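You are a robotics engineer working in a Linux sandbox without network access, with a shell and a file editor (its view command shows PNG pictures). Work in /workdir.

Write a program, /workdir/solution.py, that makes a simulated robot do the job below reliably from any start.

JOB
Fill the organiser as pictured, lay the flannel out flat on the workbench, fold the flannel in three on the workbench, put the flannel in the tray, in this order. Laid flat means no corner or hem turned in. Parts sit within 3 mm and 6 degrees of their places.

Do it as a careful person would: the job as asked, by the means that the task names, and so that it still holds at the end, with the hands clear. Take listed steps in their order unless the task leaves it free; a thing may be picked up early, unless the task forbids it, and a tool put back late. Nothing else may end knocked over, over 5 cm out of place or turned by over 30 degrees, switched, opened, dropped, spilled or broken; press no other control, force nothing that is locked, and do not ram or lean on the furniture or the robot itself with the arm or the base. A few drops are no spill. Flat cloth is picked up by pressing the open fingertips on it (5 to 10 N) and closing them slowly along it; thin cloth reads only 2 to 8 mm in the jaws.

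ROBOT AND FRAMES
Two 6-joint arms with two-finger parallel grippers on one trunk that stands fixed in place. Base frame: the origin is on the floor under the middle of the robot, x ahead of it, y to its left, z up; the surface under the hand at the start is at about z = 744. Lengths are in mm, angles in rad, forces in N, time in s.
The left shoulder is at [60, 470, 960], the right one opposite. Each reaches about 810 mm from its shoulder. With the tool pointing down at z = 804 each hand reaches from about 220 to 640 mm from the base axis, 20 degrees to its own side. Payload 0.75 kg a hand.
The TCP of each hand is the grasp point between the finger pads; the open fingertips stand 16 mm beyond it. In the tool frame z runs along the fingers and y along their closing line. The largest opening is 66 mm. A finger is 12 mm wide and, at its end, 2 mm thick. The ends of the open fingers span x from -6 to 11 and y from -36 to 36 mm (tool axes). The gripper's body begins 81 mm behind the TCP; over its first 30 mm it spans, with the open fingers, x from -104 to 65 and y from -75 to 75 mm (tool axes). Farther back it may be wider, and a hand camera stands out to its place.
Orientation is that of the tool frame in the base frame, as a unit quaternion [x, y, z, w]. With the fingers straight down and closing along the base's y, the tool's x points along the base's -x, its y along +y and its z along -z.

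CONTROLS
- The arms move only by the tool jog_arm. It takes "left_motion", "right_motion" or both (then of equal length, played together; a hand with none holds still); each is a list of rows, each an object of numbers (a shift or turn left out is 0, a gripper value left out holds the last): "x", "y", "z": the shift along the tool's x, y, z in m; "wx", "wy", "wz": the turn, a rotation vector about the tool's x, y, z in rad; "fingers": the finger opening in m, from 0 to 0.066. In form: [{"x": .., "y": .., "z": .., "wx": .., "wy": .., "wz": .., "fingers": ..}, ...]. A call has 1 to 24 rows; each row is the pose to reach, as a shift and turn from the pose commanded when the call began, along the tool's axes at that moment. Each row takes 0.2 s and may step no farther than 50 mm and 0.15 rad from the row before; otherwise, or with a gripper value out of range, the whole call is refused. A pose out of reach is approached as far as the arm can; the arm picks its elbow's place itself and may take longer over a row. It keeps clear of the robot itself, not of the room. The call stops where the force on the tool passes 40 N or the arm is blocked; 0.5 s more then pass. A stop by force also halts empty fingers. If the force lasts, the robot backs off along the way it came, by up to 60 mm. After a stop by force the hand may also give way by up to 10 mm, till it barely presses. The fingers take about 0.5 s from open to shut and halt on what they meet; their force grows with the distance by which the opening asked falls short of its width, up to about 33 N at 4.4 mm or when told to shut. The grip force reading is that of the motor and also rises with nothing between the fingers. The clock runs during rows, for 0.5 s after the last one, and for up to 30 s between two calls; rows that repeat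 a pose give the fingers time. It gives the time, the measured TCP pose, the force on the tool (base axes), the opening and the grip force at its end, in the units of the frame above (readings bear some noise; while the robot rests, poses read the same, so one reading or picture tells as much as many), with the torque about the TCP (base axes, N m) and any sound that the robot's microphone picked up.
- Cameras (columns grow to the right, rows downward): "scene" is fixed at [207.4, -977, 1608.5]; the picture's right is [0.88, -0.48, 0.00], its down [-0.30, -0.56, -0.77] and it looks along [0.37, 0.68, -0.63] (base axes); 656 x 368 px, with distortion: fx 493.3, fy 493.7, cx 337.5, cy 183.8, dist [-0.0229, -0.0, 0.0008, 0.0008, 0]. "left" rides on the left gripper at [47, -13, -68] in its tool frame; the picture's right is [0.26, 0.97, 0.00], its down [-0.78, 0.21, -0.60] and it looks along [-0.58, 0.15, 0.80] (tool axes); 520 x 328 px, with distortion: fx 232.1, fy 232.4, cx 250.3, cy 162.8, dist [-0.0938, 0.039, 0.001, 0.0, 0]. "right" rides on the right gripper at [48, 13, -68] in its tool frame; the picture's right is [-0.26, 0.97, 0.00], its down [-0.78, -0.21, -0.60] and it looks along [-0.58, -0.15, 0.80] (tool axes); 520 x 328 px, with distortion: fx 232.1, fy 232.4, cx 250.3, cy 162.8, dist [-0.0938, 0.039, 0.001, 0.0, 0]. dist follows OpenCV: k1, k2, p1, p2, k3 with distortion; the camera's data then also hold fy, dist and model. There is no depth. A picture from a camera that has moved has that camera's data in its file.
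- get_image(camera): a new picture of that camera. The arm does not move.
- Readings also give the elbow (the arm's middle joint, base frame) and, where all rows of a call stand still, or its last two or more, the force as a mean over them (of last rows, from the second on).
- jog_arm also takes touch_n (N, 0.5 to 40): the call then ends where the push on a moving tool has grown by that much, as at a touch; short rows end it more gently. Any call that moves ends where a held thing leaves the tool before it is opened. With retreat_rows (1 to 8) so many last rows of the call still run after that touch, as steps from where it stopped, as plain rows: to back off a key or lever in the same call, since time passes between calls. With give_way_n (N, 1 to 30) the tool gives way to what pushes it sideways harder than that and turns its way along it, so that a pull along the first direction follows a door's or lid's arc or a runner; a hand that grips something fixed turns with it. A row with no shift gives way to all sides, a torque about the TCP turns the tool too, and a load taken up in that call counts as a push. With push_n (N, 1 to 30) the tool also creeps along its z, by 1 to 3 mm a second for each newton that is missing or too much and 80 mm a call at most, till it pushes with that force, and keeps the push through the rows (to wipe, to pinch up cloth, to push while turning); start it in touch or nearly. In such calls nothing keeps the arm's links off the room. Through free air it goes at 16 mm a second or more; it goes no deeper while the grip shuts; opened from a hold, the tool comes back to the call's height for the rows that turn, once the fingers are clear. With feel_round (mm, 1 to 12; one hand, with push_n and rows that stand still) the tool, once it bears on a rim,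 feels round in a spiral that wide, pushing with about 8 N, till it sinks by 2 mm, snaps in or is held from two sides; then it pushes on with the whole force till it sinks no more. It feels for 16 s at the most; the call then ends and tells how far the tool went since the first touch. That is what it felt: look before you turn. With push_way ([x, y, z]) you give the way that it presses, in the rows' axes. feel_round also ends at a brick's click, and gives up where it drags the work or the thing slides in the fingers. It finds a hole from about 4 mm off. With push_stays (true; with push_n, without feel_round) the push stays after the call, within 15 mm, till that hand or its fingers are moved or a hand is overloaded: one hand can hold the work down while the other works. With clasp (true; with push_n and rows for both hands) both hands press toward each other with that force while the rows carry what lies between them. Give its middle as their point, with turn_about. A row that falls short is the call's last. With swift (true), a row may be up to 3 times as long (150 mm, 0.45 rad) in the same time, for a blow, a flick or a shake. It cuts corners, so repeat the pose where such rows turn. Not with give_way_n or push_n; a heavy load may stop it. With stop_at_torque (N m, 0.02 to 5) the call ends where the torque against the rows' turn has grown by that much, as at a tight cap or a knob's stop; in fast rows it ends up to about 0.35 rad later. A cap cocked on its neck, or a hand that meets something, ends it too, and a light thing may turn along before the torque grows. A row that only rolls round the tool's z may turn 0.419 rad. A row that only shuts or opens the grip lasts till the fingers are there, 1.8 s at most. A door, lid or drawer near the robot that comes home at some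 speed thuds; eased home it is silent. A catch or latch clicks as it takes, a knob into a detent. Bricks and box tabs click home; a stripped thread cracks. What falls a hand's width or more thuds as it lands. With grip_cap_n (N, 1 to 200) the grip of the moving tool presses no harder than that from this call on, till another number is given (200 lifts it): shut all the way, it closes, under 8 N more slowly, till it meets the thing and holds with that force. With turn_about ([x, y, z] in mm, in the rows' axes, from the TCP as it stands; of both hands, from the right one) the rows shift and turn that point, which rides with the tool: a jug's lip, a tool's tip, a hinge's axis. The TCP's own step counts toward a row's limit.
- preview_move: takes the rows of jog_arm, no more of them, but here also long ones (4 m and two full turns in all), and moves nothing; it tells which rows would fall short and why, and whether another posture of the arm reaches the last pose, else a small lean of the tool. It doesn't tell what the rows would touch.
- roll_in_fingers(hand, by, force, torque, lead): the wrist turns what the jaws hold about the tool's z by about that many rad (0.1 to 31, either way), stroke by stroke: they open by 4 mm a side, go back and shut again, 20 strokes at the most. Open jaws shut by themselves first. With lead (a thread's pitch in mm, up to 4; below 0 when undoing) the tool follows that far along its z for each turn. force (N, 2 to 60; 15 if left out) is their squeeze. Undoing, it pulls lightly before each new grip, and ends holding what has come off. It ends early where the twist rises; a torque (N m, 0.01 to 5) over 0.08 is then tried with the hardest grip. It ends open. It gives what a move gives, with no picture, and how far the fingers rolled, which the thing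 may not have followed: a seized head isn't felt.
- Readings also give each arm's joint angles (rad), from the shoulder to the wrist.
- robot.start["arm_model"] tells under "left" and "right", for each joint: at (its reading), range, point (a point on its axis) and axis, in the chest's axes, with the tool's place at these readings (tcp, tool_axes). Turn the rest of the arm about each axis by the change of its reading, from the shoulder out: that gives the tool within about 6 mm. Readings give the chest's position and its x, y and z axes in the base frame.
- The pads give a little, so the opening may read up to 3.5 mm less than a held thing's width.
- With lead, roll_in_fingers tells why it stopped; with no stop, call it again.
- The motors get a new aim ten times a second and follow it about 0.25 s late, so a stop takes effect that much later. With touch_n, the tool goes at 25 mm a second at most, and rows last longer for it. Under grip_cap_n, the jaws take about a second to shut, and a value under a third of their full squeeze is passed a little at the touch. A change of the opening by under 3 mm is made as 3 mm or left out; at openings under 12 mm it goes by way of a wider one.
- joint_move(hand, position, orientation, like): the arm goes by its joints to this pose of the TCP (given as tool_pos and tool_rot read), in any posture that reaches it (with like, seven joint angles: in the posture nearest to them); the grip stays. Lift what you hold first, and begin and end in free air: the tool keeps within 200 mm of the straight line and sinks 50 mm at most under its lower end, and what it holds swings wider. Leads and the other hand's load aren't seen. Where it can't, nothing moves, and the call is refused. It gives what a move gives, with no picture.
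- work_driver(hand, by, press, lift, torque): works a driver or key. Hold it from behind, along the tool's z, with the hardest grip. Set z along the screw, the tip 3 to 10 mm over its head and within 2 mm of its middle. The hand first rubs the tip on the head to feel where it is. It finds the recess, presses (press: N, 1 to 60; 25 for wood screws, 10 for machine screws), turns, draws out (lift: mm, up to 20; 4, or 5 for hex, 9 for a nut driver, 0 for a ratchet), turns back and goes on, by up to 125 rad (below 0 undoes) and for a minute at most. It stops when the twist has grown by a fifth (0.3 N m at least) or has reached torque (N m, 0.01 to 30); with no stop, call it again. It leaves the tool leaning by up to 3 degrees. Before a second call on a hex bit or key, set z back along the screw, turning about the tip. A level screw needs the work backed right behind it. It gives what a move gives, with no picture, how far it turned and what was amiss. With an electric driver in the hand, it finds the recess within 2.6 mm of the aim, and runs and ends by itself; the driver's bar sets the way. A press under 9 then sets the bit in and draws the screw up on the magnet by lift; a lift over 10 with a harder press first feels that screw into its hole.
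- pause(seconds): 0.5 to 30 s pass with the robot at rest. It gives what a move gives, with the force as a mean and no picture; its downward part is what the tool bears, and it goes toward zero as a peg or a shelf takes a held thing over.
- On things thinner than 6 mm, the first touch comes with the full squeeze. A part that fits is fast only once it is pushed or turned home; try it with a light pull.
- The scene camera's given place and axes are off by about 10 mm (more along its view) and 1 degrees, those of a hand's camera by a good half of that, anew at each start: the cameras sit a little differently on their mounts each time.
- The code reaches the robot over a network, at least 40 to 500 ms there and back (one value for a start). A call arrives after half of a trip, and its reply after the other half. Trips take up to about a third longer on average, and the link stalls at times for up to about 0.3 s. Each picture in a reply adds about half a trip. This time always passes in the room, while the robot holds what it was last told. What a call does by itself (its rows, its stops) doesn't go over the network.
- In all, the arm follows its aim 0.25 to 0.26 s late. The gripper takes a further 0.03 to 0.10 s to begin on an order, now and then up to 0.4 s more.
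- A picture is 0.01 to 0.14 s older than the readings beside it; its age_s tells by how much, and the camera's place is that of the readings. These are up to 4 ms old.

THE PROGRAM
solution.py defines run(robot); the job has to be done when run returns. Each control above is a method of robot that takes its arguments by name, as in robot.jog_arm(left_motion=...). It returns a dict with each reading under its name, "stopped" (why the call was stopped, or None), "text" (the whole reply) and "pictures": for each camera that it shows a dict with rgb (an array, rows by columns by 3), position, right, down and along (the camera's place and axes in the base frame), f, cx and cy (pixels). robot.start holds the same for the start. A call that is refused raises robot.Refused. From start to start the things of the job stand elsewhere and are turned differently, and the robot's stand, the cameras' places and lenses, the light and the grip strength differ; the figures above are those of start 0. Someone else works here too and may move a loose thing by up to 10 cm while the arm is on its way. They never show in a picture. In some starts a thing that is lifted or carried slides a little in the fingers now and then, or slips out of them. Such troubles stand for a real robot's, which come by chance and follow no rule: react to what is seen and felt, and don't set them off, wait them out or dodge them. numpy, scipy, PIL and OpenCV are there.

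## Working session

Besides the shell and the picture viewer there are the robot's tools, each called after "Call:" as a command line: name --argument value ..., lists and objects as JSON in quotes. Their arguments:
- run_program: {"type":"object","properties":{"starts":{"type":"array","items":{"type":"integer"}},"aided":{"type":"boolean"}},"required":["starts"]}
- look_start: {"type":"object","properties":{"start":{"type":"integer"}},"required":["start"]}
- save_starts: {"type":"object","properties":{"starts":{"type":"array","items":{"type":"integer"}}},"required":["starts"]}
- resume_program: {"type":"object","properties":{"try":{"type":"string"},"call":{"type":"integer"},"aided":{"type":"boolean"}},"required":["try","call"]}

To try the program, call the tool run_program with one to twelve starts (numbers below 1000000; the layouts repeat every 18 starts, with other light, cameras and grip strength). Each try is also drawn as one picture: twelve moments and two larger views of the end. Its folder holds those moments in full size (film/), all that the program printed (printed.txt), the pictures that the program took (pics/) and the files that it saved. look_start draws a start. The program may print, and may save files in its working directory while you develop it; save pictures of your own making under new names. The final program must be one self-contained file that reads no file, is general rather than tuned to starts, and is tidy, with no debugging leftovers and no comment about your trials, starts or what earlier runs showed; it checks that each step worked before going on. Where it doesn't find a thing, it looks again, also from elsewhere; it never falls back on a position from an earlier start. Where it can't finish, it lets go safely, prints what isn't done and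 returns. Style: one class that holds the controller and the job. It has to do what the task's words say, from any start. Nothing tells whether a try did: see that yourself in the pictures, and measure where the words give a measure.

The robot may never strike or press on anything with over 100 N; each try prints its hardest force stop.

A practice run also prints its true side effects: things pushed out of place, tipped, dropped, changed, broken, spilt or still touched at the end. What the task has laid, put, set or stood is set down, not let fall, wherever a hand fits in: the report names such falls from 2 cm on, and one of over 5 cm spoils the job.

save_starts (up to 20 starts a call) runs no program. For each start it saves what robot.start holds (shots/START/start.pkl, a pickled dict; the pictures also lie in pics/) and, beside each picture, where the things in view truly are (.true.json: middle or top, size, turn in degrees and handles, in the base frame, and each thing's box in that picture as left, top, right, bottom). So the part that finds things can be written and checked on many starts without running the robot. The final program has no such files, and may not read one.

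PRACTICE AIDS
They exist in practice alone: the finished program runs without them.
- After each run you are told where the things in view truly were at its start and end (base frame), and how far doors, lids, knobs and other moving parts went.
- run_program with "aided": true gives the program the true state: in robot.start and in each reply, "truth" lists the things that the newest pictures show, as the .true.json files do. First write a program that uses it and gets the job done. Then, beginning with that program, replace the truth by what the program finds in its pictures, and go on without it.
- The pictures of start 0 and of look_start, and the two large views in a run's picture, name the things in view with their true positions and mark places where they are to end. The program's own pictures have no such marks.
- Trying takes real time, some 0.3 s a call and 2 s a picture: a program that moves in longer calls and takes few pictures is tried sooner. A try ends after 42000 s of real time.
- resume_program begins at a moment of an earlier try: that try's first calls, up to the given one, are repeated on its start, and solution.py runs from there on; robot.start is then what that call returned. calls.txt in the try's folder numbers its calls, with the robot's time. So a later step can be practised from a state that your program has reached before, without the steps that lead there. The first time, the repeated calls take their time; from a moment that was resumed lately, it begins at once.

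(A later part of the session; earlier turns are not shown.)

View /workdir/tmp/a.png

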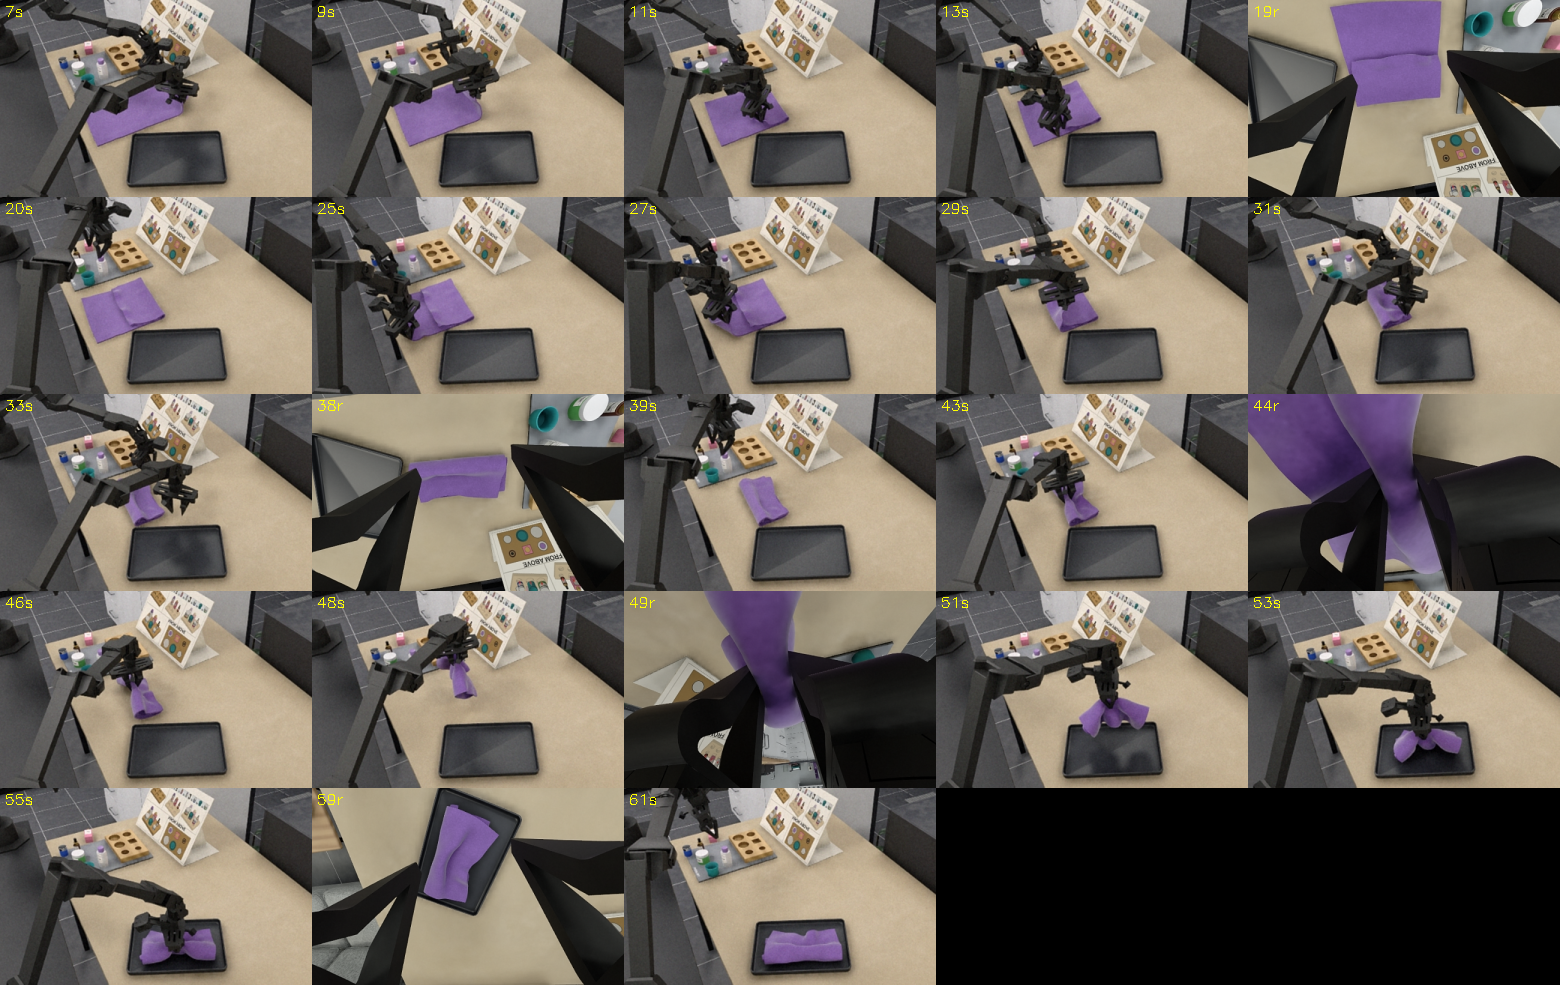

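```bash
cd /workdir && ls && ls src runs && wc -l src/*
```

```text
build.py
dev.py
e1.py
e2.py
e3.py
e4.py
exp_base.py
fing.py
job.py
kin.py
lay.py
lib.py
mont.py
off.py
pics
pnp.py
pv.py
runs
shots
solution.py
src
start0
t1.py
t2.py
t3.py
t4.py
t5.py
t6.py
t7.py
t8.py
tab.py
tmp
runs:
002_start1
003_start4
004_start4
004_start7
005_start0
005_start15
005_start7
006_start1
006_start2
006_start3
006_start5
006_start6
006_start8
006_start9
007_start0
008_start0
009_start0
010_start0
011_start0
012_start0
013_start0
014_start0
015_start0
016_start0
017_start0
018_start0

src:
00_head.py
05_init.py
10_math.py
20_arm.py
30_pictures.py
40_calib.py
70_cloth.py
   20 src/00_head.py
   22 src/05_init.py
   68 src/10_math.py
  181 src/20_arm.py
  142 src/30_pictures.py
  229 src/40_calib.py
   29 src/70_cloth.py
  691 total
```

```bash
cd /workdir && cat src/00_head* src/05_init* src/10_math* src/20_arm*
```

```text
"""Fill the facial organiser, then spread the flannel, fold it in three and put it in the tray.

Lengths are in mm and poses are 4x4 matrices in the base frame. Joint angles are in rad; other
angles are in degrees.
"""
import itertools
from types import SimpleNamespace

import cv2
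import numpy as np
from numpy.linalg import inv, norm
from scipy.spatial.transform import Rotation


class FacialJob:
    """The controller of both arms and the job that it does."""

    class Trouble(Exception):
        """Something that keeps the job from going on."""

    def __init__(self, robot):
        self.robot = robot
        start = robot.start
        self.bench = 744.0
        self.places, self.sightings, self.seated = {}, [], []
        self.arms = {}
        for hand in self.HANDS:
            model = start["arm_model"][hand]
            self.arms[hand] = SimpleNamespace(
                shoulder=self.frame(np.round(np.add(start["chest position"], model["point"][1]))),
                limits=np.array(model["range"])[self.JOINTS], errors=np.zeros(17), lead=np.zeros((2, 6)),
                aim_unsure=False, tints=np.empty((0, 2)), cast=np.zeros(2), level=self.BENCH_LEVEL)
        self.read(start)
        for hand, arm in self.arms.items():
            arm.goal, arm.aim = arm.read, self.aim_for(arm, arm.q, 0)
            arm.mount = inv(arm.read) @ self.given_camera(start["pictures"][hand])

    @classmethod
    def given_camera(cls, picture):
        axes = np.column_stack([picture["right"], picture["down"], picture["along"]])
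        return cls.frame(picture["position"], Rotation.from_matrix(axes).as_matrix())

    # ------------------------------------------------------------------ geometry

    @staticmethod
    def frame(position=(0, 0, 0), rotation=None):
        pose = np.eye(4)
        pose[:3, 3] = position
        if rotation is not None:
            pose[:3, :3] = rotation
        return pose

    @staticmethod
    def turn(axes, *degrees):
        """The rotation by the given angles about moving axes, such as "ZY"."""
        return Rotation.from_euler(axes, degrees, degrees=True).as_matrix().reshape(3, 3)

    @classmethod
    def twist(cls, vector):
        """The pose for a shift and a rotation vector."""
        return cls.frame(vector[:3], Rotation.from_rotvec(vector[3:]).as_matrix())

    @staticmethod
    def untwist(pose):
        return np.r_[pose[:3, 3], Rotation.from_matrix(pose[:3, :3]).as_rotvec()]

    @classmethod
    def between(cls, first, second, share):
        return first @ cls.twist(cls.untwist(inv(first) @ second) * share)

    @classmethod
    def raised(cls, pose, height):
        return cls.frame((0, 0, height)) @ pose

    @classmethod
    def downward(cls, yaw=0.0, pitch=0.0, roll=0.0):
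        """A tool orientation; a pitch above zero points the fingers back under the camera."""
        return cls.turn("ZYX", yaw, pitch, roll) @ np.diag([-1.0, 1.0, -1.0])

    @staticmethod
    def apply(pose, points):
        return np.asarray(points, float) @ pose[:3, :3].T + pose[:3, 3]

    @staticmethod
    def unit(vectors):
        return vectors / np.maximum(norm(vectors, axis=-1, keepdims=True), 1e-9)

    @staticmethod
    def bearing(vector):
        return float(np.degrees(np.arctan2(vector[1], vector[0])))

    @staticmethod
    def wrap(degrees, period=360.0):
        return (degrees + period / 2) % period - period / 2

    @staticmethod
    def solve(misfit, start, softness, spread, rounds=3):
        """Robust Gauss-Newton. The unknowns are expected within `spread` of zero.

        Gives the unknowns and the information that the misfit holds about them.
        """
        x = np.array(start, float)
        for _ in range(rounds):
            base = misfit(x)
            slope = np.array([misfit(x + d) - base for d in np.diag(spread * 1e-3)]).T / (spread * 1e-3)
            weighted = slope.T / (1 + (base / softness) ** 2)
            information = weighted @ slope
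            x -= np.linalg.solve(information + np.diag(spread ** -2.0), weighted @ base + x / spread ** 2)
        return x, information

    # ------------------------------------------------------------------ arms

    HANDS = ("left", "right")
    SIDE = {"left": 1, "right": -1}
    JOINTS = [0, 1, 3, 4, 5, 6]
    JOINT_SIGN = {"left": np.array([-1, 1, 1, -1, 1, -1]), "right": np.ones(6)}
    UPPER_ARM, ELBOW_OFFSET, FOREARM, WRIST = 300.0, 59.5, 300.0, 199.7
    LEAST_STEP = np.array([0.4, 0.6, 0.6, 1.2, 1.2, 3]) * 1e-3
    STIFFNESS = np.array([100, 265, 227, 60, 45, 40])
    WIDE = 66.0
    TIP = np.array([3.0, 0.0, 16.5])

    def chain(self, q):
        """The tool pose relative to the shoulder."""
        q = np.degrees(q)
        upper = self.turn("ZY", *q[:2])
        fore = self.turn("ZY", q[0], q[1] + q[2])
        tool = fore @ self.turn("ZYZ", *q[3:])
        elbow = upper @ [self.ELBOW_OFFSET, 0, self.UPPER_ARM]
        return self.frame(elbow + fore[:, 2] * self.FOREARM + tool[:, 2] * self.WRIST, tool)

    def unchain(self, pose):
        """The joint angles for a tool pose relative to the shoulder; stretched if it is too far."""
        wrist = pose[:3, 3] - self.WRIST * pose[:3, 2]
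        upper, fore = np.hypot(self.ELBOW_OFFSET, self.UPPER_ARM), self.FOREARM
        crook = np.arctan2(self.ELBOW_OFFSET, self.UPPER_ARM)
        bend = np.arccos(np.clip((wrist @ wrist - upper ** 2 - fore ** 2) / (2 * upper * fore), -1, 1))
        waist = np.arctan2(wrist[1], wrist[0])
        lean = np.arctan2(norm(wrist[:2]), wrist[2]) - np.arctan2(fore * np.sin(bend), upper + fore * np.cos(bend))
        rest = self.turn("ZY", *np.degrees([waist, lean + bend])).T @ pose[:3, :3]
        return np.array([waist, lean - crook, bend + crook, np.arctan2(rest[1, 2], rest[0, 2]),
                         np.arccos(np.clip(rest[2, 2], -1, 1)), np.arctan2(rest[2, 1], -rest[2, 0])])

    def shoulder(self, hand, errors=None):
        errors = self.arms[hand].errors if errors is None else errors
        return self.arms[hand].shoulder @ self.twist(np.r_[errors[12:17], 0])

    def mount(self, hand, errors=None):
        """The pose of the hand's camera in its tool frame."""
        errors = self.arms[hand].errors if errors is None else errors
        return self.arms[hand].mount @ self.twist(errors[6:12])

    def tool(self, hand, q=None, errors=None):
        """The calibrated tool pose for joint readings, by default the present ones."""
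        arm = self.arms[hand]
        errors = arm.errors if errors is None else errors
        return self.shoulder(hand, errors) @ self.chain((arm.q if q is None else q) + errors[:6])

    def joints(self, hand, pose):
        """The joint readings at which the tool truly has this pose."""
        return self.unchain(inv(self.shoulder(hand)) @ pose) - self.arms[hand].errors[:6]

    def reaches(self, hand, pose):
        """Whether the pose lies clear of the joints' limits and of a stretched elbow or wrist."""
        q, limits = self.joints(hand, pose), self.arms[hand].limits
        return bool(np.all(q > limits[:, 0] + 0.07) and np.all(q < limits[:, 1] - 0.07)
                    and q[2] > 0.4 and q[4] > 0.35 and abs(q[3]) < 1.9)

    def pressing(self, hand, pose, force, point=TIP):
        """The pose to go to, so that the soft joints press a point of the tool down with this force at the given pose."""
        q = self.joints(hand, pose)
        heights = np.array([self.apply(self.tool(hand, q + step), point)[2] for step in np.eye(7, 6) * 1e-3])
        return self.tool(hand, q - (heights[:6] - heights[6]) * force / self.STIFFNESS)

    def read(self, reply):
        """Take over the readings of a reply."""
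        for hand, arm in self.arms.items():
            arm.read = self.frame(reply[hand + "_tool_pos"],
                                  Rotation.from_quat(reply[hand + "_tool_rot"]).as_matrix())
            motors = np.array(reply[hand + "_joint angles"])[self.JOINTS] * self.JOINT_SIGN[hand]
            derived = self.unchain(inv(arm.shoulder) @ arm.read)
            arm.q = derived if np.abs(derived - motors).max() < 0.02 else motors
            arm.opening = reply[hand + "_opening"]
            arm.force = np.array(reply[hand + "_contact_force"], float)

    def send(self, aims, fingers=None, **options):
        """Play lists of aims (uncalibrated poses, by hand). Gives why it was stopped, or None."""
        fingers = fingers or {}
        count = len(next(iter(aims.values())))
        steps, last = [], {hand: self.arms[hand].aim for hand in aims}
        for k in range(count):
            moves = [self.untwist(inv(last[hand]) @ aims[hand][k]) for hand in aims]
            cuts = int(max(max(norm(m[:3]) / 48, norm(m[3:]) / 0.145) for m in moves)) + 1
            steps += [(k, {hand: self.between(last[hand], aims[hand][k], cut / cuts) for hand in aims})
                      for cut in range(1, cuts + 1)]
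            last = steps[-1][1]
        for first in range(0, len(steps), 24):
            batch, motions = steps[first:first + 24], {}
            for hand in aims:
                rows = motions[hand + "_motion"] = []
                for k, poses in batch:
                    move = self.untwist(inv(self.arms[hand].aim) @ poses[hand]) * [1e-3, 1e-3, 1e-3, 1, 1, 1]
                    rows.append(dict(zip(("x", "y", "z", "wx", "wy", "wz"), map(float, move))))
                    if hand in fingers:
                        opening = np.broadcast_to(fingers[hand], count)[k]
                        rows[-1]["fingers"] = float(np.clip(opening, 0, self.WIDE)) / 1000
            reply = self.robot.jog_arm(**motions, **options)
            self.read(reply)
            if reply["stopped"]:
                for arm in self.arms.values():
                    arm.aim, arm.aim_unsure = arm.read, True
                return reply["stopped"]
            for hand in aims:
                self.arms[hand].aim = batch[-1][1][hand]
                self.arms[hand].aim_unsure |= "push_n" in options
        return None

    def aim_for(self, arm, q, way):
        """The aim that brings the joints to these readings against weight and friction, going the given ways."""
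        reach = np.sin(q[1])
        sag = np.array([0, 14.3 + 14.2 * reach, 7.3, 0, 0, 0])
        friction = np.array([2.4, 11.1 + 8.8 * reach, 7.6, 4.2, 4.4, 3.5])
        learnt = (arm.lead[0] * (1 - way) + arm.lead[1] * (1 + way)) / 2
        return arm.shoulder @ self.chain(q + (way * friction - sag) / 1000 + learnt)

    def follow(self, paths, fingers=None, free=True, **options):
        """Lead the tools through calibrated poses. What is left over after a move through free air is learnt."""
        aims, ends = {}, {}
        for hand, path in paths.items():
            arm = self.arms[hand]
            aims[hand], before, way = [], arm.q, np.zeros(6)
            for pose in path:
                q = self.joints(hand, pose)
                moves = np.abs(q - before) > self.LEAST_STEP
                way, before = np.where(moves, np.sign(q - before), way), np.where(moves, q, before)
                aims[hand].append(self.aim_for(arm, q, way))
            ends[hand], arm.goal = (q, way), path[-1]
        stopped = self.send(aims, fingers, **options)
        for hand, (q, way) in ends.items():
            arm = self.arms[hand]
            if stopped:
                arm.goal = self.tool(hand)
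            elif free and arm.aim_unsure:
                arm.aim, arm.aim_unsure = self.aim_for(arm, arm.q, way), False
            elif free:
                share = np.where([way < 0, way > 0], 0.6, 0.15 * np.abs(way))
                arm.lead = np.clip(arm.lead + share * np.clip(q - arm.q, -0.015, 0.015), -0.03, 0.03)
        return stopped

    def line(self, hand, start, goal, shares):
        """Poses on a straight line, turning the way round that the wrist can go."""
        first, last = self.joints(hand, start), self.joints(hand, goal)
        return [self.frame(start[:3, 3] + (goal[:3, 3] - start[:3, 3]) * share,
                           self.tool(hand, first + (last - first) * share)[:3, :3]) for share in shares]

    def travel(self, routes, speed=180.0, fingers=None, free=True, **options):
        """Move one or both hands through equally many waypoints, easing in and out."""
        routes = {hand: [self.tool(hand)] + list(route) for hand, route in routes.items()}
        spans = []
        for hand, route in routes.items():
            q = np.array([self.joints(hand, pose) for pose in route])
            lengths = norm(np.diff([pose[:3, 3] for pose in route], axis=0), axis=1)
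            spans.append(np.maximum(lengths / (speed * 0.2), np.abs(np.diff(q, axis=0)).max(1) / 0.125))
        marks = np.r_[0, np.cumsum(np.max(spans, axis=0) + 1e-6)]
        count = int(marks[-1]) + (1 if marks[-1] < 0.5 else 2)
        pace = np.minimum(np.minimum(np.arange(count) + 1, np.arange(count)[::-1] + 0.6), 2.0)
        progress = np.interp(np.cumsum(pace) / pace.sum() * marks[-1], marks, np.arange(len(marks)))
        legs = np.minimum(progress.astype(int), len(marks) - 2)
        paths = {hand: [pose for leg in np.unique(legs)
                        for pose in self.line(hand, route[leg], route[leg + 1], progress[legs == leg] - leg)]
                 for hand, route in routes.items()}
        return self.follow(paths, fingers, free, **options)

    def move(self, hand, *route, speed=180.0, opening=None, free=True, **options):
        fingers = None if opening is None else {hand: opening}
        return self.travel({hand: route}, speed, fingers, free, **options)

    def settle(self, goals, within=1.0, point=TIP, tries=6):
        """Nudge the tools till a point on them lies over its goal; the height counts less."""
        for _ in range(tries):
            astray = {hand: [goal] for hand, goal in goals.items()
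                      if norm((self.apply(goal, point) - self.apply(self.tool(hand), point)) * [1, 1, 0.4]) > within}
            if not astray or self.follow(astray):
                break

    def grip(self, openings, rows=1, **options):
        """Move the fingers evenly to the openings while the arms hold still."""
        fingers = {hand: np.linspace(self.arms[hand].opening, opening, rows + 1)[1:]
                   for hand, opening in openings.items()}
        return self.send({hand: [self.arms[hand].aim] * rows for hand in openings}, fingers, **options)
```

```bash
cd /workdir && cat src/30_pictures* src/40_calib*
```

```text
    # ------------------------------------------------------------------ pictures

    BENCH_TINT = np.array([6.0, -14.0])
    BENCH_LEVEL = 180.0
    BORDER = 14

    @staticmethod
    def tint(rgb):
        """Red and blue against green, in per cent on a log scale."""
        logs = np.log(np.maximum(rgb, 0) + 6)
        return 100 * (logs[..., ::2] - logs[..., 1:2])

    def look(self, hand):
        return self.develop(hand, self.robot.get_image(camera=hand)["pictures"][hand])

    def develop(self, hand, picture):
        """Straighten a hand's picture and balance its colours on the bench top."""
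        arm = self.arms[hand]
        raw = np.asarray(picture["rgb"], np.float32)
        lens = np.array([[picture["f"], 0, picture["cx"]], [0, picture.get("fy", picture["f"]), picture["cy"]],
                         [0, 0, 1]])
        matrix = lens + [[0, 0, self.BORDER], [0, 0, self.BORDER], [0, 0, 0]]
        size = (raw.shape[1] + 2 * self.BORDER, raw.shape[0] + 2 * self.BORDER)
        maps = cv2.initUndistortRectifyMap(lens, np.array(picture.get("dist", [0] * 5), float), None, matrix,
                                           size, cv2.CV_32FC1)
        rgb = cv2.remap(raw, *maps, cv2.INTER_CUBIC, borderMode=cv2.BORDER_REPLICATE).clip(0, 255)
        framed = cv2.remap(np.ones(raw.shape[:2], np.float32), *maps, cv2.INTER_LINEAR) > 0.99
        rgb = cv2.GaussianBlur(rgb * self.balance(arm, raw), (0, 0), 0.6)
        tint = self.tint(cv2.GaussianBlur(rgb, (0, 0), 0.6))
        view = SimpleNamespace(hand=hand, q=arm.q, opening=arm.opening, matrix=matrix, rgb=rgb, grey=rgb.mean(2),
                               red=tint[..., 0].copy(), blue=tint[..., 1].copy(), framed=framed)
        self.locate_view(view)
        return view

    def balance(self, arm, raw):
        """Gains that give the bench top, the commonest bright surface, its standard colour."""
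        patches = cv2.resize(raw, None, fx=0.125, fy=0.125, interpolation=cv2.INTER_AREA).reshape(-1, 3)
        tints, green = self.tint(patches), patches[:, 1]
        bright = green > 0.75 * np.percentile(green, 95)
        if len(arm.tints) < 4000:
            plausible = (np.abs(tints - self.BENCH_TINT).max(1) < 14) & (patches.max(1) < 246)
            arm.tints = np.r_[arm.tints, tints[bright & plausible], [self.BENCH_TINT]]
            close = norm(arm.tints[::8, None] - arm.tints, axis=-1) < 1.5
            arm.cast = np.median(arm.tints[close[close.sum(1).argmax()]], axis=0) - self.BENCH_TINT
        bench = bright & (norm(tints - arm.cast - self.BENCH_TINT, axis=1) < 4)
        if bench.sum() > 60:
            arm.level = np.median(green[bench])
        return (np.exp(-np.insert(arm.cast, 1, 0) / 100) * self.BENCH_LEVEL / arm.level).astype(np.float32)

    def locate_view(self, view):
        """Work out where a picture was taken from, and which of its pixels the fingers leave clear."""
        view.camera = self.tool(view.hand, view.q) @ self.mount(view.hand)
        hidden = (~view.framed).astype(np.uint8)
        blade = [(-2, 0, 17), (8, 0, 17), (8, 2.5, 17), (-27, 7, -54), (22, 7, -54), (22, 33, -54), (-27, 33, -54)]
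        root = [(17, 20, -24), (18, 32, -28), (21, 43, -42), (23, 45, -56), (-40, 45, -80), (-40, -6, -80),
                (-20, 40, -30), (0, -6, -75)]
        for side, corners in itertools.product((-1, 1), (blade, root)):
            points = (np.array(corners) + [0, view.opening / 2, 0]) * [1, side, 1]
            pixels = self.project(view, points, self.mount(view.hand))
            cv2.fillConvexPoly(hidden, cv2.convexHull(np.round(pixels).astype(np.int32)), 1)
        view.clear = 1 - cv2.dilate(hidden, np.ones((5, 5), np.uint8)).astype(np.float32)

    def project(self, view, points, camera=None):
        camera = view.camera if camera is None else camera
        seen = (points - camera[:3, 3]) @ camera[:3, :3]
        return seen[..., :2] / np.maximum(seen[..., 2:], 2) * np.diag(view.matrix)[:2] + view.matrix[:2, 2]

    def rays(self, view, pixels):
        pixels = np.asarray(pixels, float)
        flat = np.concatenate([pixels, np.ones(pixels.shape[:-1] + (1,))], -1)
        return self.unit(flat @ (view.camera[:3, :3] @ inv(view.matrix)).T)

    @staticmethod
    def sample(image, pixels):
        """Image values at pixels of any array shape; zero outside of the image."""
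        flat = np.clip(pixels, -1e4, 1e4).reshape(-1, 2).astype(np.float32)
        padded = np.resize(flat, (len(flat) // 1024 + 1, 1024, 2))
        values = cv2.remap(image, padded, None, cv2.INTER_LINEAR)
        return values.reshape((-1,) + image.shape[2:])[:len(flat)].reshape(pixels.shape[:-1] + image.shape[2:])

    @classmethod
    def grid(cls, pose, half, step):
        """A raster of points in a pose's x-y plane, indexed by x and then y."""
        x, y = (np.arange(-int(h / step), int(h / step) + 1) * step for h in np.broadcast_to(half, 2))
        return cls.apply(pose, np.stack(np.meshgrid(x, y, [0.0], indexing="ij"), -1)[:, :, 0])

    def across(self, view, camera, points, along, outward):
        """The pixels of points on edges and the directions in which one crosses these edges outward."""
        pixels = self.project(view, points, camera)
        normals = self.unit((self.project(view, points + 0.1 * along, camera) - pixels)[:, ::-1] * [-1, 1])
        out = self.project(view, points + 0.1 * outward, camera) - pixels
        return pixels, normals * np.sign((normals * out).sum(1))[:, None]

    @staticmethod
    def peaks(strength, offsets):
        """For each row, the offset of its greatest value, and that value (0 if it lies at an end)."""
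        best = strength.argmax(1)
        inner, rows = best.clip(1, len(offsets) - 2), np.arange(len(best))
        before, peak, after = (strength[rows, inner + k] for k in (-1, 0, 1))
        share = 0.5 * (before - after) / np.minimum(before - 2 * peak + after, -1e-6)
        return offsets[inner] + share.clip(-1, 1) * (offsets[1] - offsets[0]), np.where(best == inner, peak, 0)

    def fit_edges(self, view, image, clear, camera, edges, reaches):
        """Refine a camera pose so that model edges lie where the image rises outward.

        Gives the pose, its information, and the count and the share of clear edge points that fit.
        """
        spread = np.array([20, 20, 20, 0.08, 0.08, 0.08])
        change = np.zeros(6)
        for reach in reaches:
            pixels, normals = self.across(view, camera @ self.twist(change), *edges)
            offsets = np.arange(-reach - 1, reach + 1.1, 0.5)
            lines = pixels[:, None] + normals[:, None] * offsets[:, None]
            values, usable = self.sample(image, lines), self.sample(clear, lines) > 0.99
            found, rise = self.peaks((values[:, 2:] - values[:, :-2]) * (usable[:, 2:] & usable[:, :-2]),
                                     offsets[1:-1])
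            in_view = usable[:, np.abs(offsets) <= 2].all(1)
            use = in_view & (rise > 3)
            targets = pixels + normals * found[:, None]

            def misfit(x):
                moved = self.project(view, edges[0][use], camera @ self.twist(x))
                return ((moved - targets[use]) * normals[use]).sum(1) / (0.2 * reach)

            change, information = self.solve(misfit, change, 1.2, spread)
        count = int((np.abs(misfit(change)) < 1.6).sum())
        return camera @ self.twist(change), information, count, count / max(in_view.sum(), 1)

    def vantage(self, hand, target, distance, yaw, pitch):
        """A reachable tool pose whose camera sees the target above the gap between the fingers."""
        spot = self.apply(self.mount(hand), self.unit(np.array([0, -0.2, 1])))
        eye = self.mount(hand)[:3, 3]
        outward = self.unit(np.r_[(target - self.arms[hand].shoulder[:3, 3])[:2], 0])
        for lean in range(0, 120, 4):
            leaning = Rotation.from_rotvec(np.cross(outward, [0, 0, 1]) * np.radians(min(lean, 32 + pitch / 2)))
            rotation = leaning.as_matrix() @ self.downward(yaw, pitch)
            farther = distance + 5 * max(lean - 32 - pitch / 2, 0)
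            pose = self.frame(target - rotation @ (eye + (spot - eye) * farther), rotation)
            if self.reaches(hand, pose):
                return pose
        return None

    # ------------------------------------------------------------------ calibration

    # Half length, half width, the heights of foot and top over the bench, and how far the foot is set in.
    LANDMARKS = {"organiser": (63.5, 103.5, 8.0, 34.0, 0.0), "board": (170.0, 120.0, 0.0, 8.0, 0.0),
                 "tray": (150.0, 105.0, 0.0, 18.5, 8.0)}
    # The holes in the leaflet's order: x and y on the organiser's top, and the half width.
    HOLES = {"cleanser": (30, 66, 19.55), "toner": (30, 0, 17.7), "serum": (30, -66, 14.1),
             "clay pot": (-30, 66, 25.6), "cup": (-30, 0, 23.75), "eye balm": (-30, -66, 17.15)}

    def landmark(self, name, place=None, bench=None):
        """The pose of the middle of a landmark's top."""
        x, y, yaw = self.places[name] if place is None else place
        top = (self.bench if bench is None else bench) + self.LANDMARKS[name][3]
        return self.frame((x, y, top), self.turn("Z", yaw))

    def finger_edges(self, opening):
        rows = []
        for side in (-1, 1):
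            half = 0.507 * opening
            rows += [(x, side * half, 16.7, 1, 0, 0, 0, -side, 0) for x in np.linspace(-0.5, 6.5, 8)]
            rows += [(-1.95 - 0.355 * d, side * (half - 0.05 + 0.0977 * d), 16.7 - d, -0.355, side * 0.0977, -1,
                      0, -side, 0) for d in np.linspace(3, 50, 16)]
            rows += [(7.92 + 0.203 * d, side * (half + 2.1 + 0.431 * d), 16.7 - d, 0.203, side * 0.431, -1,
                      1, 0, 0) for d in np.linspace(3, 42, 16)]
        return np.split(np.array(rows), 3, axis=1)

    def hole_edges(self, names):
        angles = np.radians(np.arange(5, 360, 10))
        outward = np.c_[np.cos(angles), np.sin(angles), 0 * angles]
        points, normals = [], []
        for name in names:
            x, y, half = self.HOLES[name]
            rim, out = outward, outward
            if name == "toner":
                rim = outward / np.abs(outward).max(1, keepdims=True)
                rim = rim[np.abs(rim).sum(1) < 1.9]
                out = np.trunc(rim * 1.001)
            points.append(rim * half + [x, y, 0])
            normals.append(out)
        normals = np.concatenate(normals)
        return np.concatenate(points), np.cross([0, 0, 1], normals), normals

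    def outline_edges(self, name, eye):
        """A landmark's outline as seen from a point in its frame: on each side its top or its foot."""
        half_x, half_y, foot, top, inset = self.LANDMARKS[name]
        half = np.array([half_x, half_y, 0])
        rows = []
        for out in np.array([(1, 0, 0), (0, 1, 0), (-1, 0, 0), (0, -1, 0)]):
            along = np.cross([0, 0, 1], out)
            foot_shows = (eye - half * out) @ out * (top - foot) > eye[2] * inset
            drop = foot_shows * ([0, 0, foot - top] - inset * out)
            rows += [np.r_[half * (out + share * along) + drop, along, out] for share in np.linspace(-0.85, 0.85, 28)]
        return np.split(np.array(rows), 3, axis=1)

    def likeness(self, view, name):
        """From -1 to 1, how much each pixel has a landmark's colour."""
        warmth = view.red - view.blue
        if name == "organiser":
            margins = [(warmth - 33) / 6, (-view.blue - 18) / 4]
        elif name == "board":
            margins = [(6 - warmth) / 6, (20 - view.blue) / 5, (12 - np.abs(view.red + 3)) / 4, (view.grey - 85) / 15,
                       (185 - view.grey) / 10]
        else:
            margins = [np.maximum((8 - warmth) / 6, (70 - view.grey) / 10), (25 - view.blue) / 5,
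                       (150 - view.grey) / 15]
        return np.clip(np.min(margins, axis=0), -1, 1)

    def search(self, views, name, guess, span, turns):
        """The best place near a guess for a rectangle of a landmark's colour, and the share of it that is seen."""
        step = 3.0
        half = np.array(self.LANDMARKS[name][:2])
        inner, outer = (tuple(2 * int((h + rim) / step) + 1 for h in half[::-1]) for rim in (0, 18))
        images = [self.likeness(view, name) * view.clear for view in views]
        best = (-np.inf, None, 0)
        for yaw in turns:
            pose = guess @ self.frame(rotation=self.turn("Z", yaw))
            points = self.grid(pose, half + span + 18, step)
            votes = np.clip(sum(self.sample(image, self.project(view, points))
                                for view, image in zip(views, images)), -1, 1)
            inside, around = (cv2.boxFilter(votes, -1, size, normalize=False, borderType=cv2.BORDER_CONSTANT)
                              for size in (inner, outer))
            score = np.where(norm(points - guess[:3, 3], axis=-1) < span, inside - 2 * (around - inside), -np.inf)
            at = np.unravel_index(score.argmax(), score.shape)
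            if score[at] > best[0]:
                best = (score[at], self.frame(points[at], pose[:3, :3]), inside[at] / np.prod(inner))
        return best[1:]

    def sight_fingers(self, view):
        """Measure where the camera sits on its hand, from the outlines of the fingers."""
        edges, mount = self.finger_edges(view.opening), self.arms[view.hand].mount
        normals = self.across(view, mount, *edges)[1]
        shifts = np.array(list(itertools.product(np.arange(-18, 18.1, 1.5), repeat=3)))
        pixels = self.project(view, edges[0] - shifts[:, None], mount)
        light = np.log(cv2.GaussianBlur(view.grey, (0, 0), 1.5) + 15)
        contrast = self.sample(light, pixels + 3 * normals) - self.sample(light, pixels - 3 * normals)
        guess = self.frame(shifts[contrast.clip(-0.7, 0.7).sum(1).argmax()]) @ mount
        camera, information, count, _ = self.fit_edges(view, view.grey, view.framed.astype(np.float32), guess,
                                                       edges, (6, 4, 2, 2))
        if count > 50:
            self.note_sighting(view, "fingers", camera, information)

    def sight(self, view, name, span=70, turns=(-8, -4, 0, 4, 8)):
        """Measure a camera's pose relative to a landmark. Gives that pose and its information, or None."""
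        pose, share = self.search([view], name, self.landmark(name), span, turns)
        if share < 0.35:
            return None
        camera = inv(pose) @ view.camera
        outside = -cv2.GaussianBlur(self.likeness(view, name), (0, 0), 1.0) * 20
        outline = self.outline_edges(name, camera[:3, 3])
        camera = self.fit_edges(view, outside, view.clear, camera, outline, (12, 8, 5))[0]
        if name == "organiser":
            wood = view.clear * (cv2.dilate(outside, np.ones((3, 3))) < 10)
            holes = self.hole_edges([part for part in self.HOLES if part not in self.seated])
            fit = self.fit_edges(view, view.grey, wood, camera, holes, (6, 4, 3, 2, 2))
        else:
            fit = self.fit_edges(view, view.grey, view.clear, camera, outline, (4, 3, 2, 2))
        camera, information, count, share = fit
        return (camera, information * (1 if name == "organiser" else 0.1)) if count > 55 and share > 0.6 else None

    def note_sighting(self, view, name, camera, information):
        """Keep a measurement, allowing for the noise of the readings, and calibrate anew."""
        noise = np.diag(np.array([0.35, 0.35, 0.35, 0.002, 0.002, 0.002]) ** 2) * (0.2 if name == "fingers" else 1)
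        weight = np.linalg.cholesky(inv(inv(information + 1e-6 * np.eye(6)) + noise)).T
        self.sightings.append(SimpleNamespace(hand=view.hand, q=view.q, name=name, camera=camera, weight=weight))
        self.calibrate()
        self.locate_view(view)

    def calibrate(self):
        """Fit the joint offsets, camera mounts, arm bases, bench height and landmarks to all sightings."""
        names = [name for name in self.places if any(s.name == name for s in self.sightings)]
        spread = np.r_[np.radians([1.2, 1.2, 1.5, 3, 3, 3]), [5] * 3, np.radians([0.5] * 3), [3] * 3,
                       np.radians([0.3] * 2)]
        known = np.concatenate([np.zeros(34), [self.bench]] + [self.places[name] for name in names])

        def unpack(x):
            x = x + known
            return dict(zip(self.HANDS, (x[:17], x[17:34]))), x[34], dict(zip(names, x[35:].reshape(-1, 3)))

        def misfit(x):
            errors, bench, places = unpack(x)
            rows = []
            for s in self.sightings:
                camera = self.mount(s.hand, errors[s.hand])
                if s.name != "fingers":
                    landmark = self.landmark(s.name, places[s.name], bench)
                    camera = inv(landmark) @ self.tool(s.hand, s.q, errors[s.hand]) @ camera
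                rows.append(s.weight @ self.untwist(inv(s.camera) @ camera))
            return np.concatenate(rows)

        start = np.concatenate([self.arms[hand].errors for hand in self.HANDS] + [np.zeros(len(known) - 34)])
        x, _ = self.solve(misfit, start, 3.0, np.r_[spread, spread, [15.0] * (len(known) - 34)])
        errors, self.bench, places = unpack(x)
        self.places.update(places)
        for hand in self.HANDS:
            self.arms[hand].errors = errors[hand]

    def discover(self, view, name):
        """Look for a landmark anywhere round the spot that a picture shows."""
        ray = self.rays(view, view.matrix[:2, 2])
        spot = view.camera[:3, 3] + ray * (self.bench - view.camera[2, 3]) / ray[2]
        pose, share = self.search([view], name, self.landmark(name, (*spot[:2], 0)), 330, range(-90, 90, 6))
        for flip in (0, 180):
            self.places[name] = np.r_[pose[:2, 3], self.bearing(pose[:, 0]) + flip]
            sighting = self.sight(view, name, 20)
            if sighting:
                self.note_sighting(view, name, *sighting)
                return True
        del self.places[name]
        return False

    def study(self, view):
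        """Use every landmark in a picture for the calibration."""
        for name in ("organiser", "tray"):
            sighting = view and name in self.places and self.sight(view, name)
            if sighting:
                self.note_sighting(view, name, *sighting)


    def visit(self, hand, target, distance, yaw, pitch):
        """Take a picture of a point from a given side; None if the arm cannot get there."""
        pose = self.vantage(hand, np.asarray(target, float), distance, yaw, pitch)
        if pose is None:
            return None
        self.move(hand, pose, speed=230)
        return self.look(hand)

    def find_landmark(self, hand, name):
        """Search the hand's side of the bench for a landmark."""
        for x, y, yaw in [(430, 330, 0), (430, 440, 0), (430, 200, 0), (480, 330, -70), (380, 380, 60), (430, 80, -30)]:
            side = self.SIDE[hand]
            self.move(hand, self.frame((x, side * y, 1030), self.downward(side * yaw, 22)), speed=230)
            view = self.look(hand)
            self.sight_fingers(view)
            if self.discover(view, name):
                return view
        raise self.Trouble(f"the {name} was not found")

    def park(self, *hands):
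        """Raise the hands and take them to their own sides."""
        routes = {}
        for hand in hands:
            pose = self.tool(hand)
            rest = self.frame((330, self.SIDE[hand] * 450, 1030), self.downward())
            routes[hand] = [self.raised(pose, max(self.bench + 170 - pose[2, 3], 0)), rest]
        self.travel(routes, speed=230)

    def survey(self):
        """Find the organiser, the board and the tray, and calibrate both arms on them."""
        for hand in self.HANDS:
            self.sight_fingers(self.develop(hand, self.robot.start["pictures"][hand]))
        self.park(*self.HANDS)
        views = [self.find_landmark("left", "organiser")]
        for side in [(260, 90, 20), (250, 0, 25), (330, 0, -15), (260, -80, 20), (260, -150, 20)]:
            views.append(self.visit("left", self.landmark("organiser")[:3, 3], *side))
            self.study(views[-1])
        self.park("left")
        self.find_landmark("right", "tray")
        for name, side in [("tray", (360, -70, 20)), ("tray", (370, 10, -15)), ("tray", (350, 100, 15)),
                           ("organiser", (480, 50, -30)), ("organiser", (420, 90, -20))]:
            self.study(self.visit("right", self.landmark(name)[:3, 3], *side))
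        self.park("right")
        views = [view for view in views if view]
        for view in views:
            self.locate_view(view)
        under = self.landmark("board", self.places["organiser"]) @ self.frame((-95, 0, 0))
        board = self.search(views, "board", under, 20, range(-3, 4))[0]
        self.places["board"] = np.r_[board[:2, 3], self.bearing(board[:, 0])]
        return views
```

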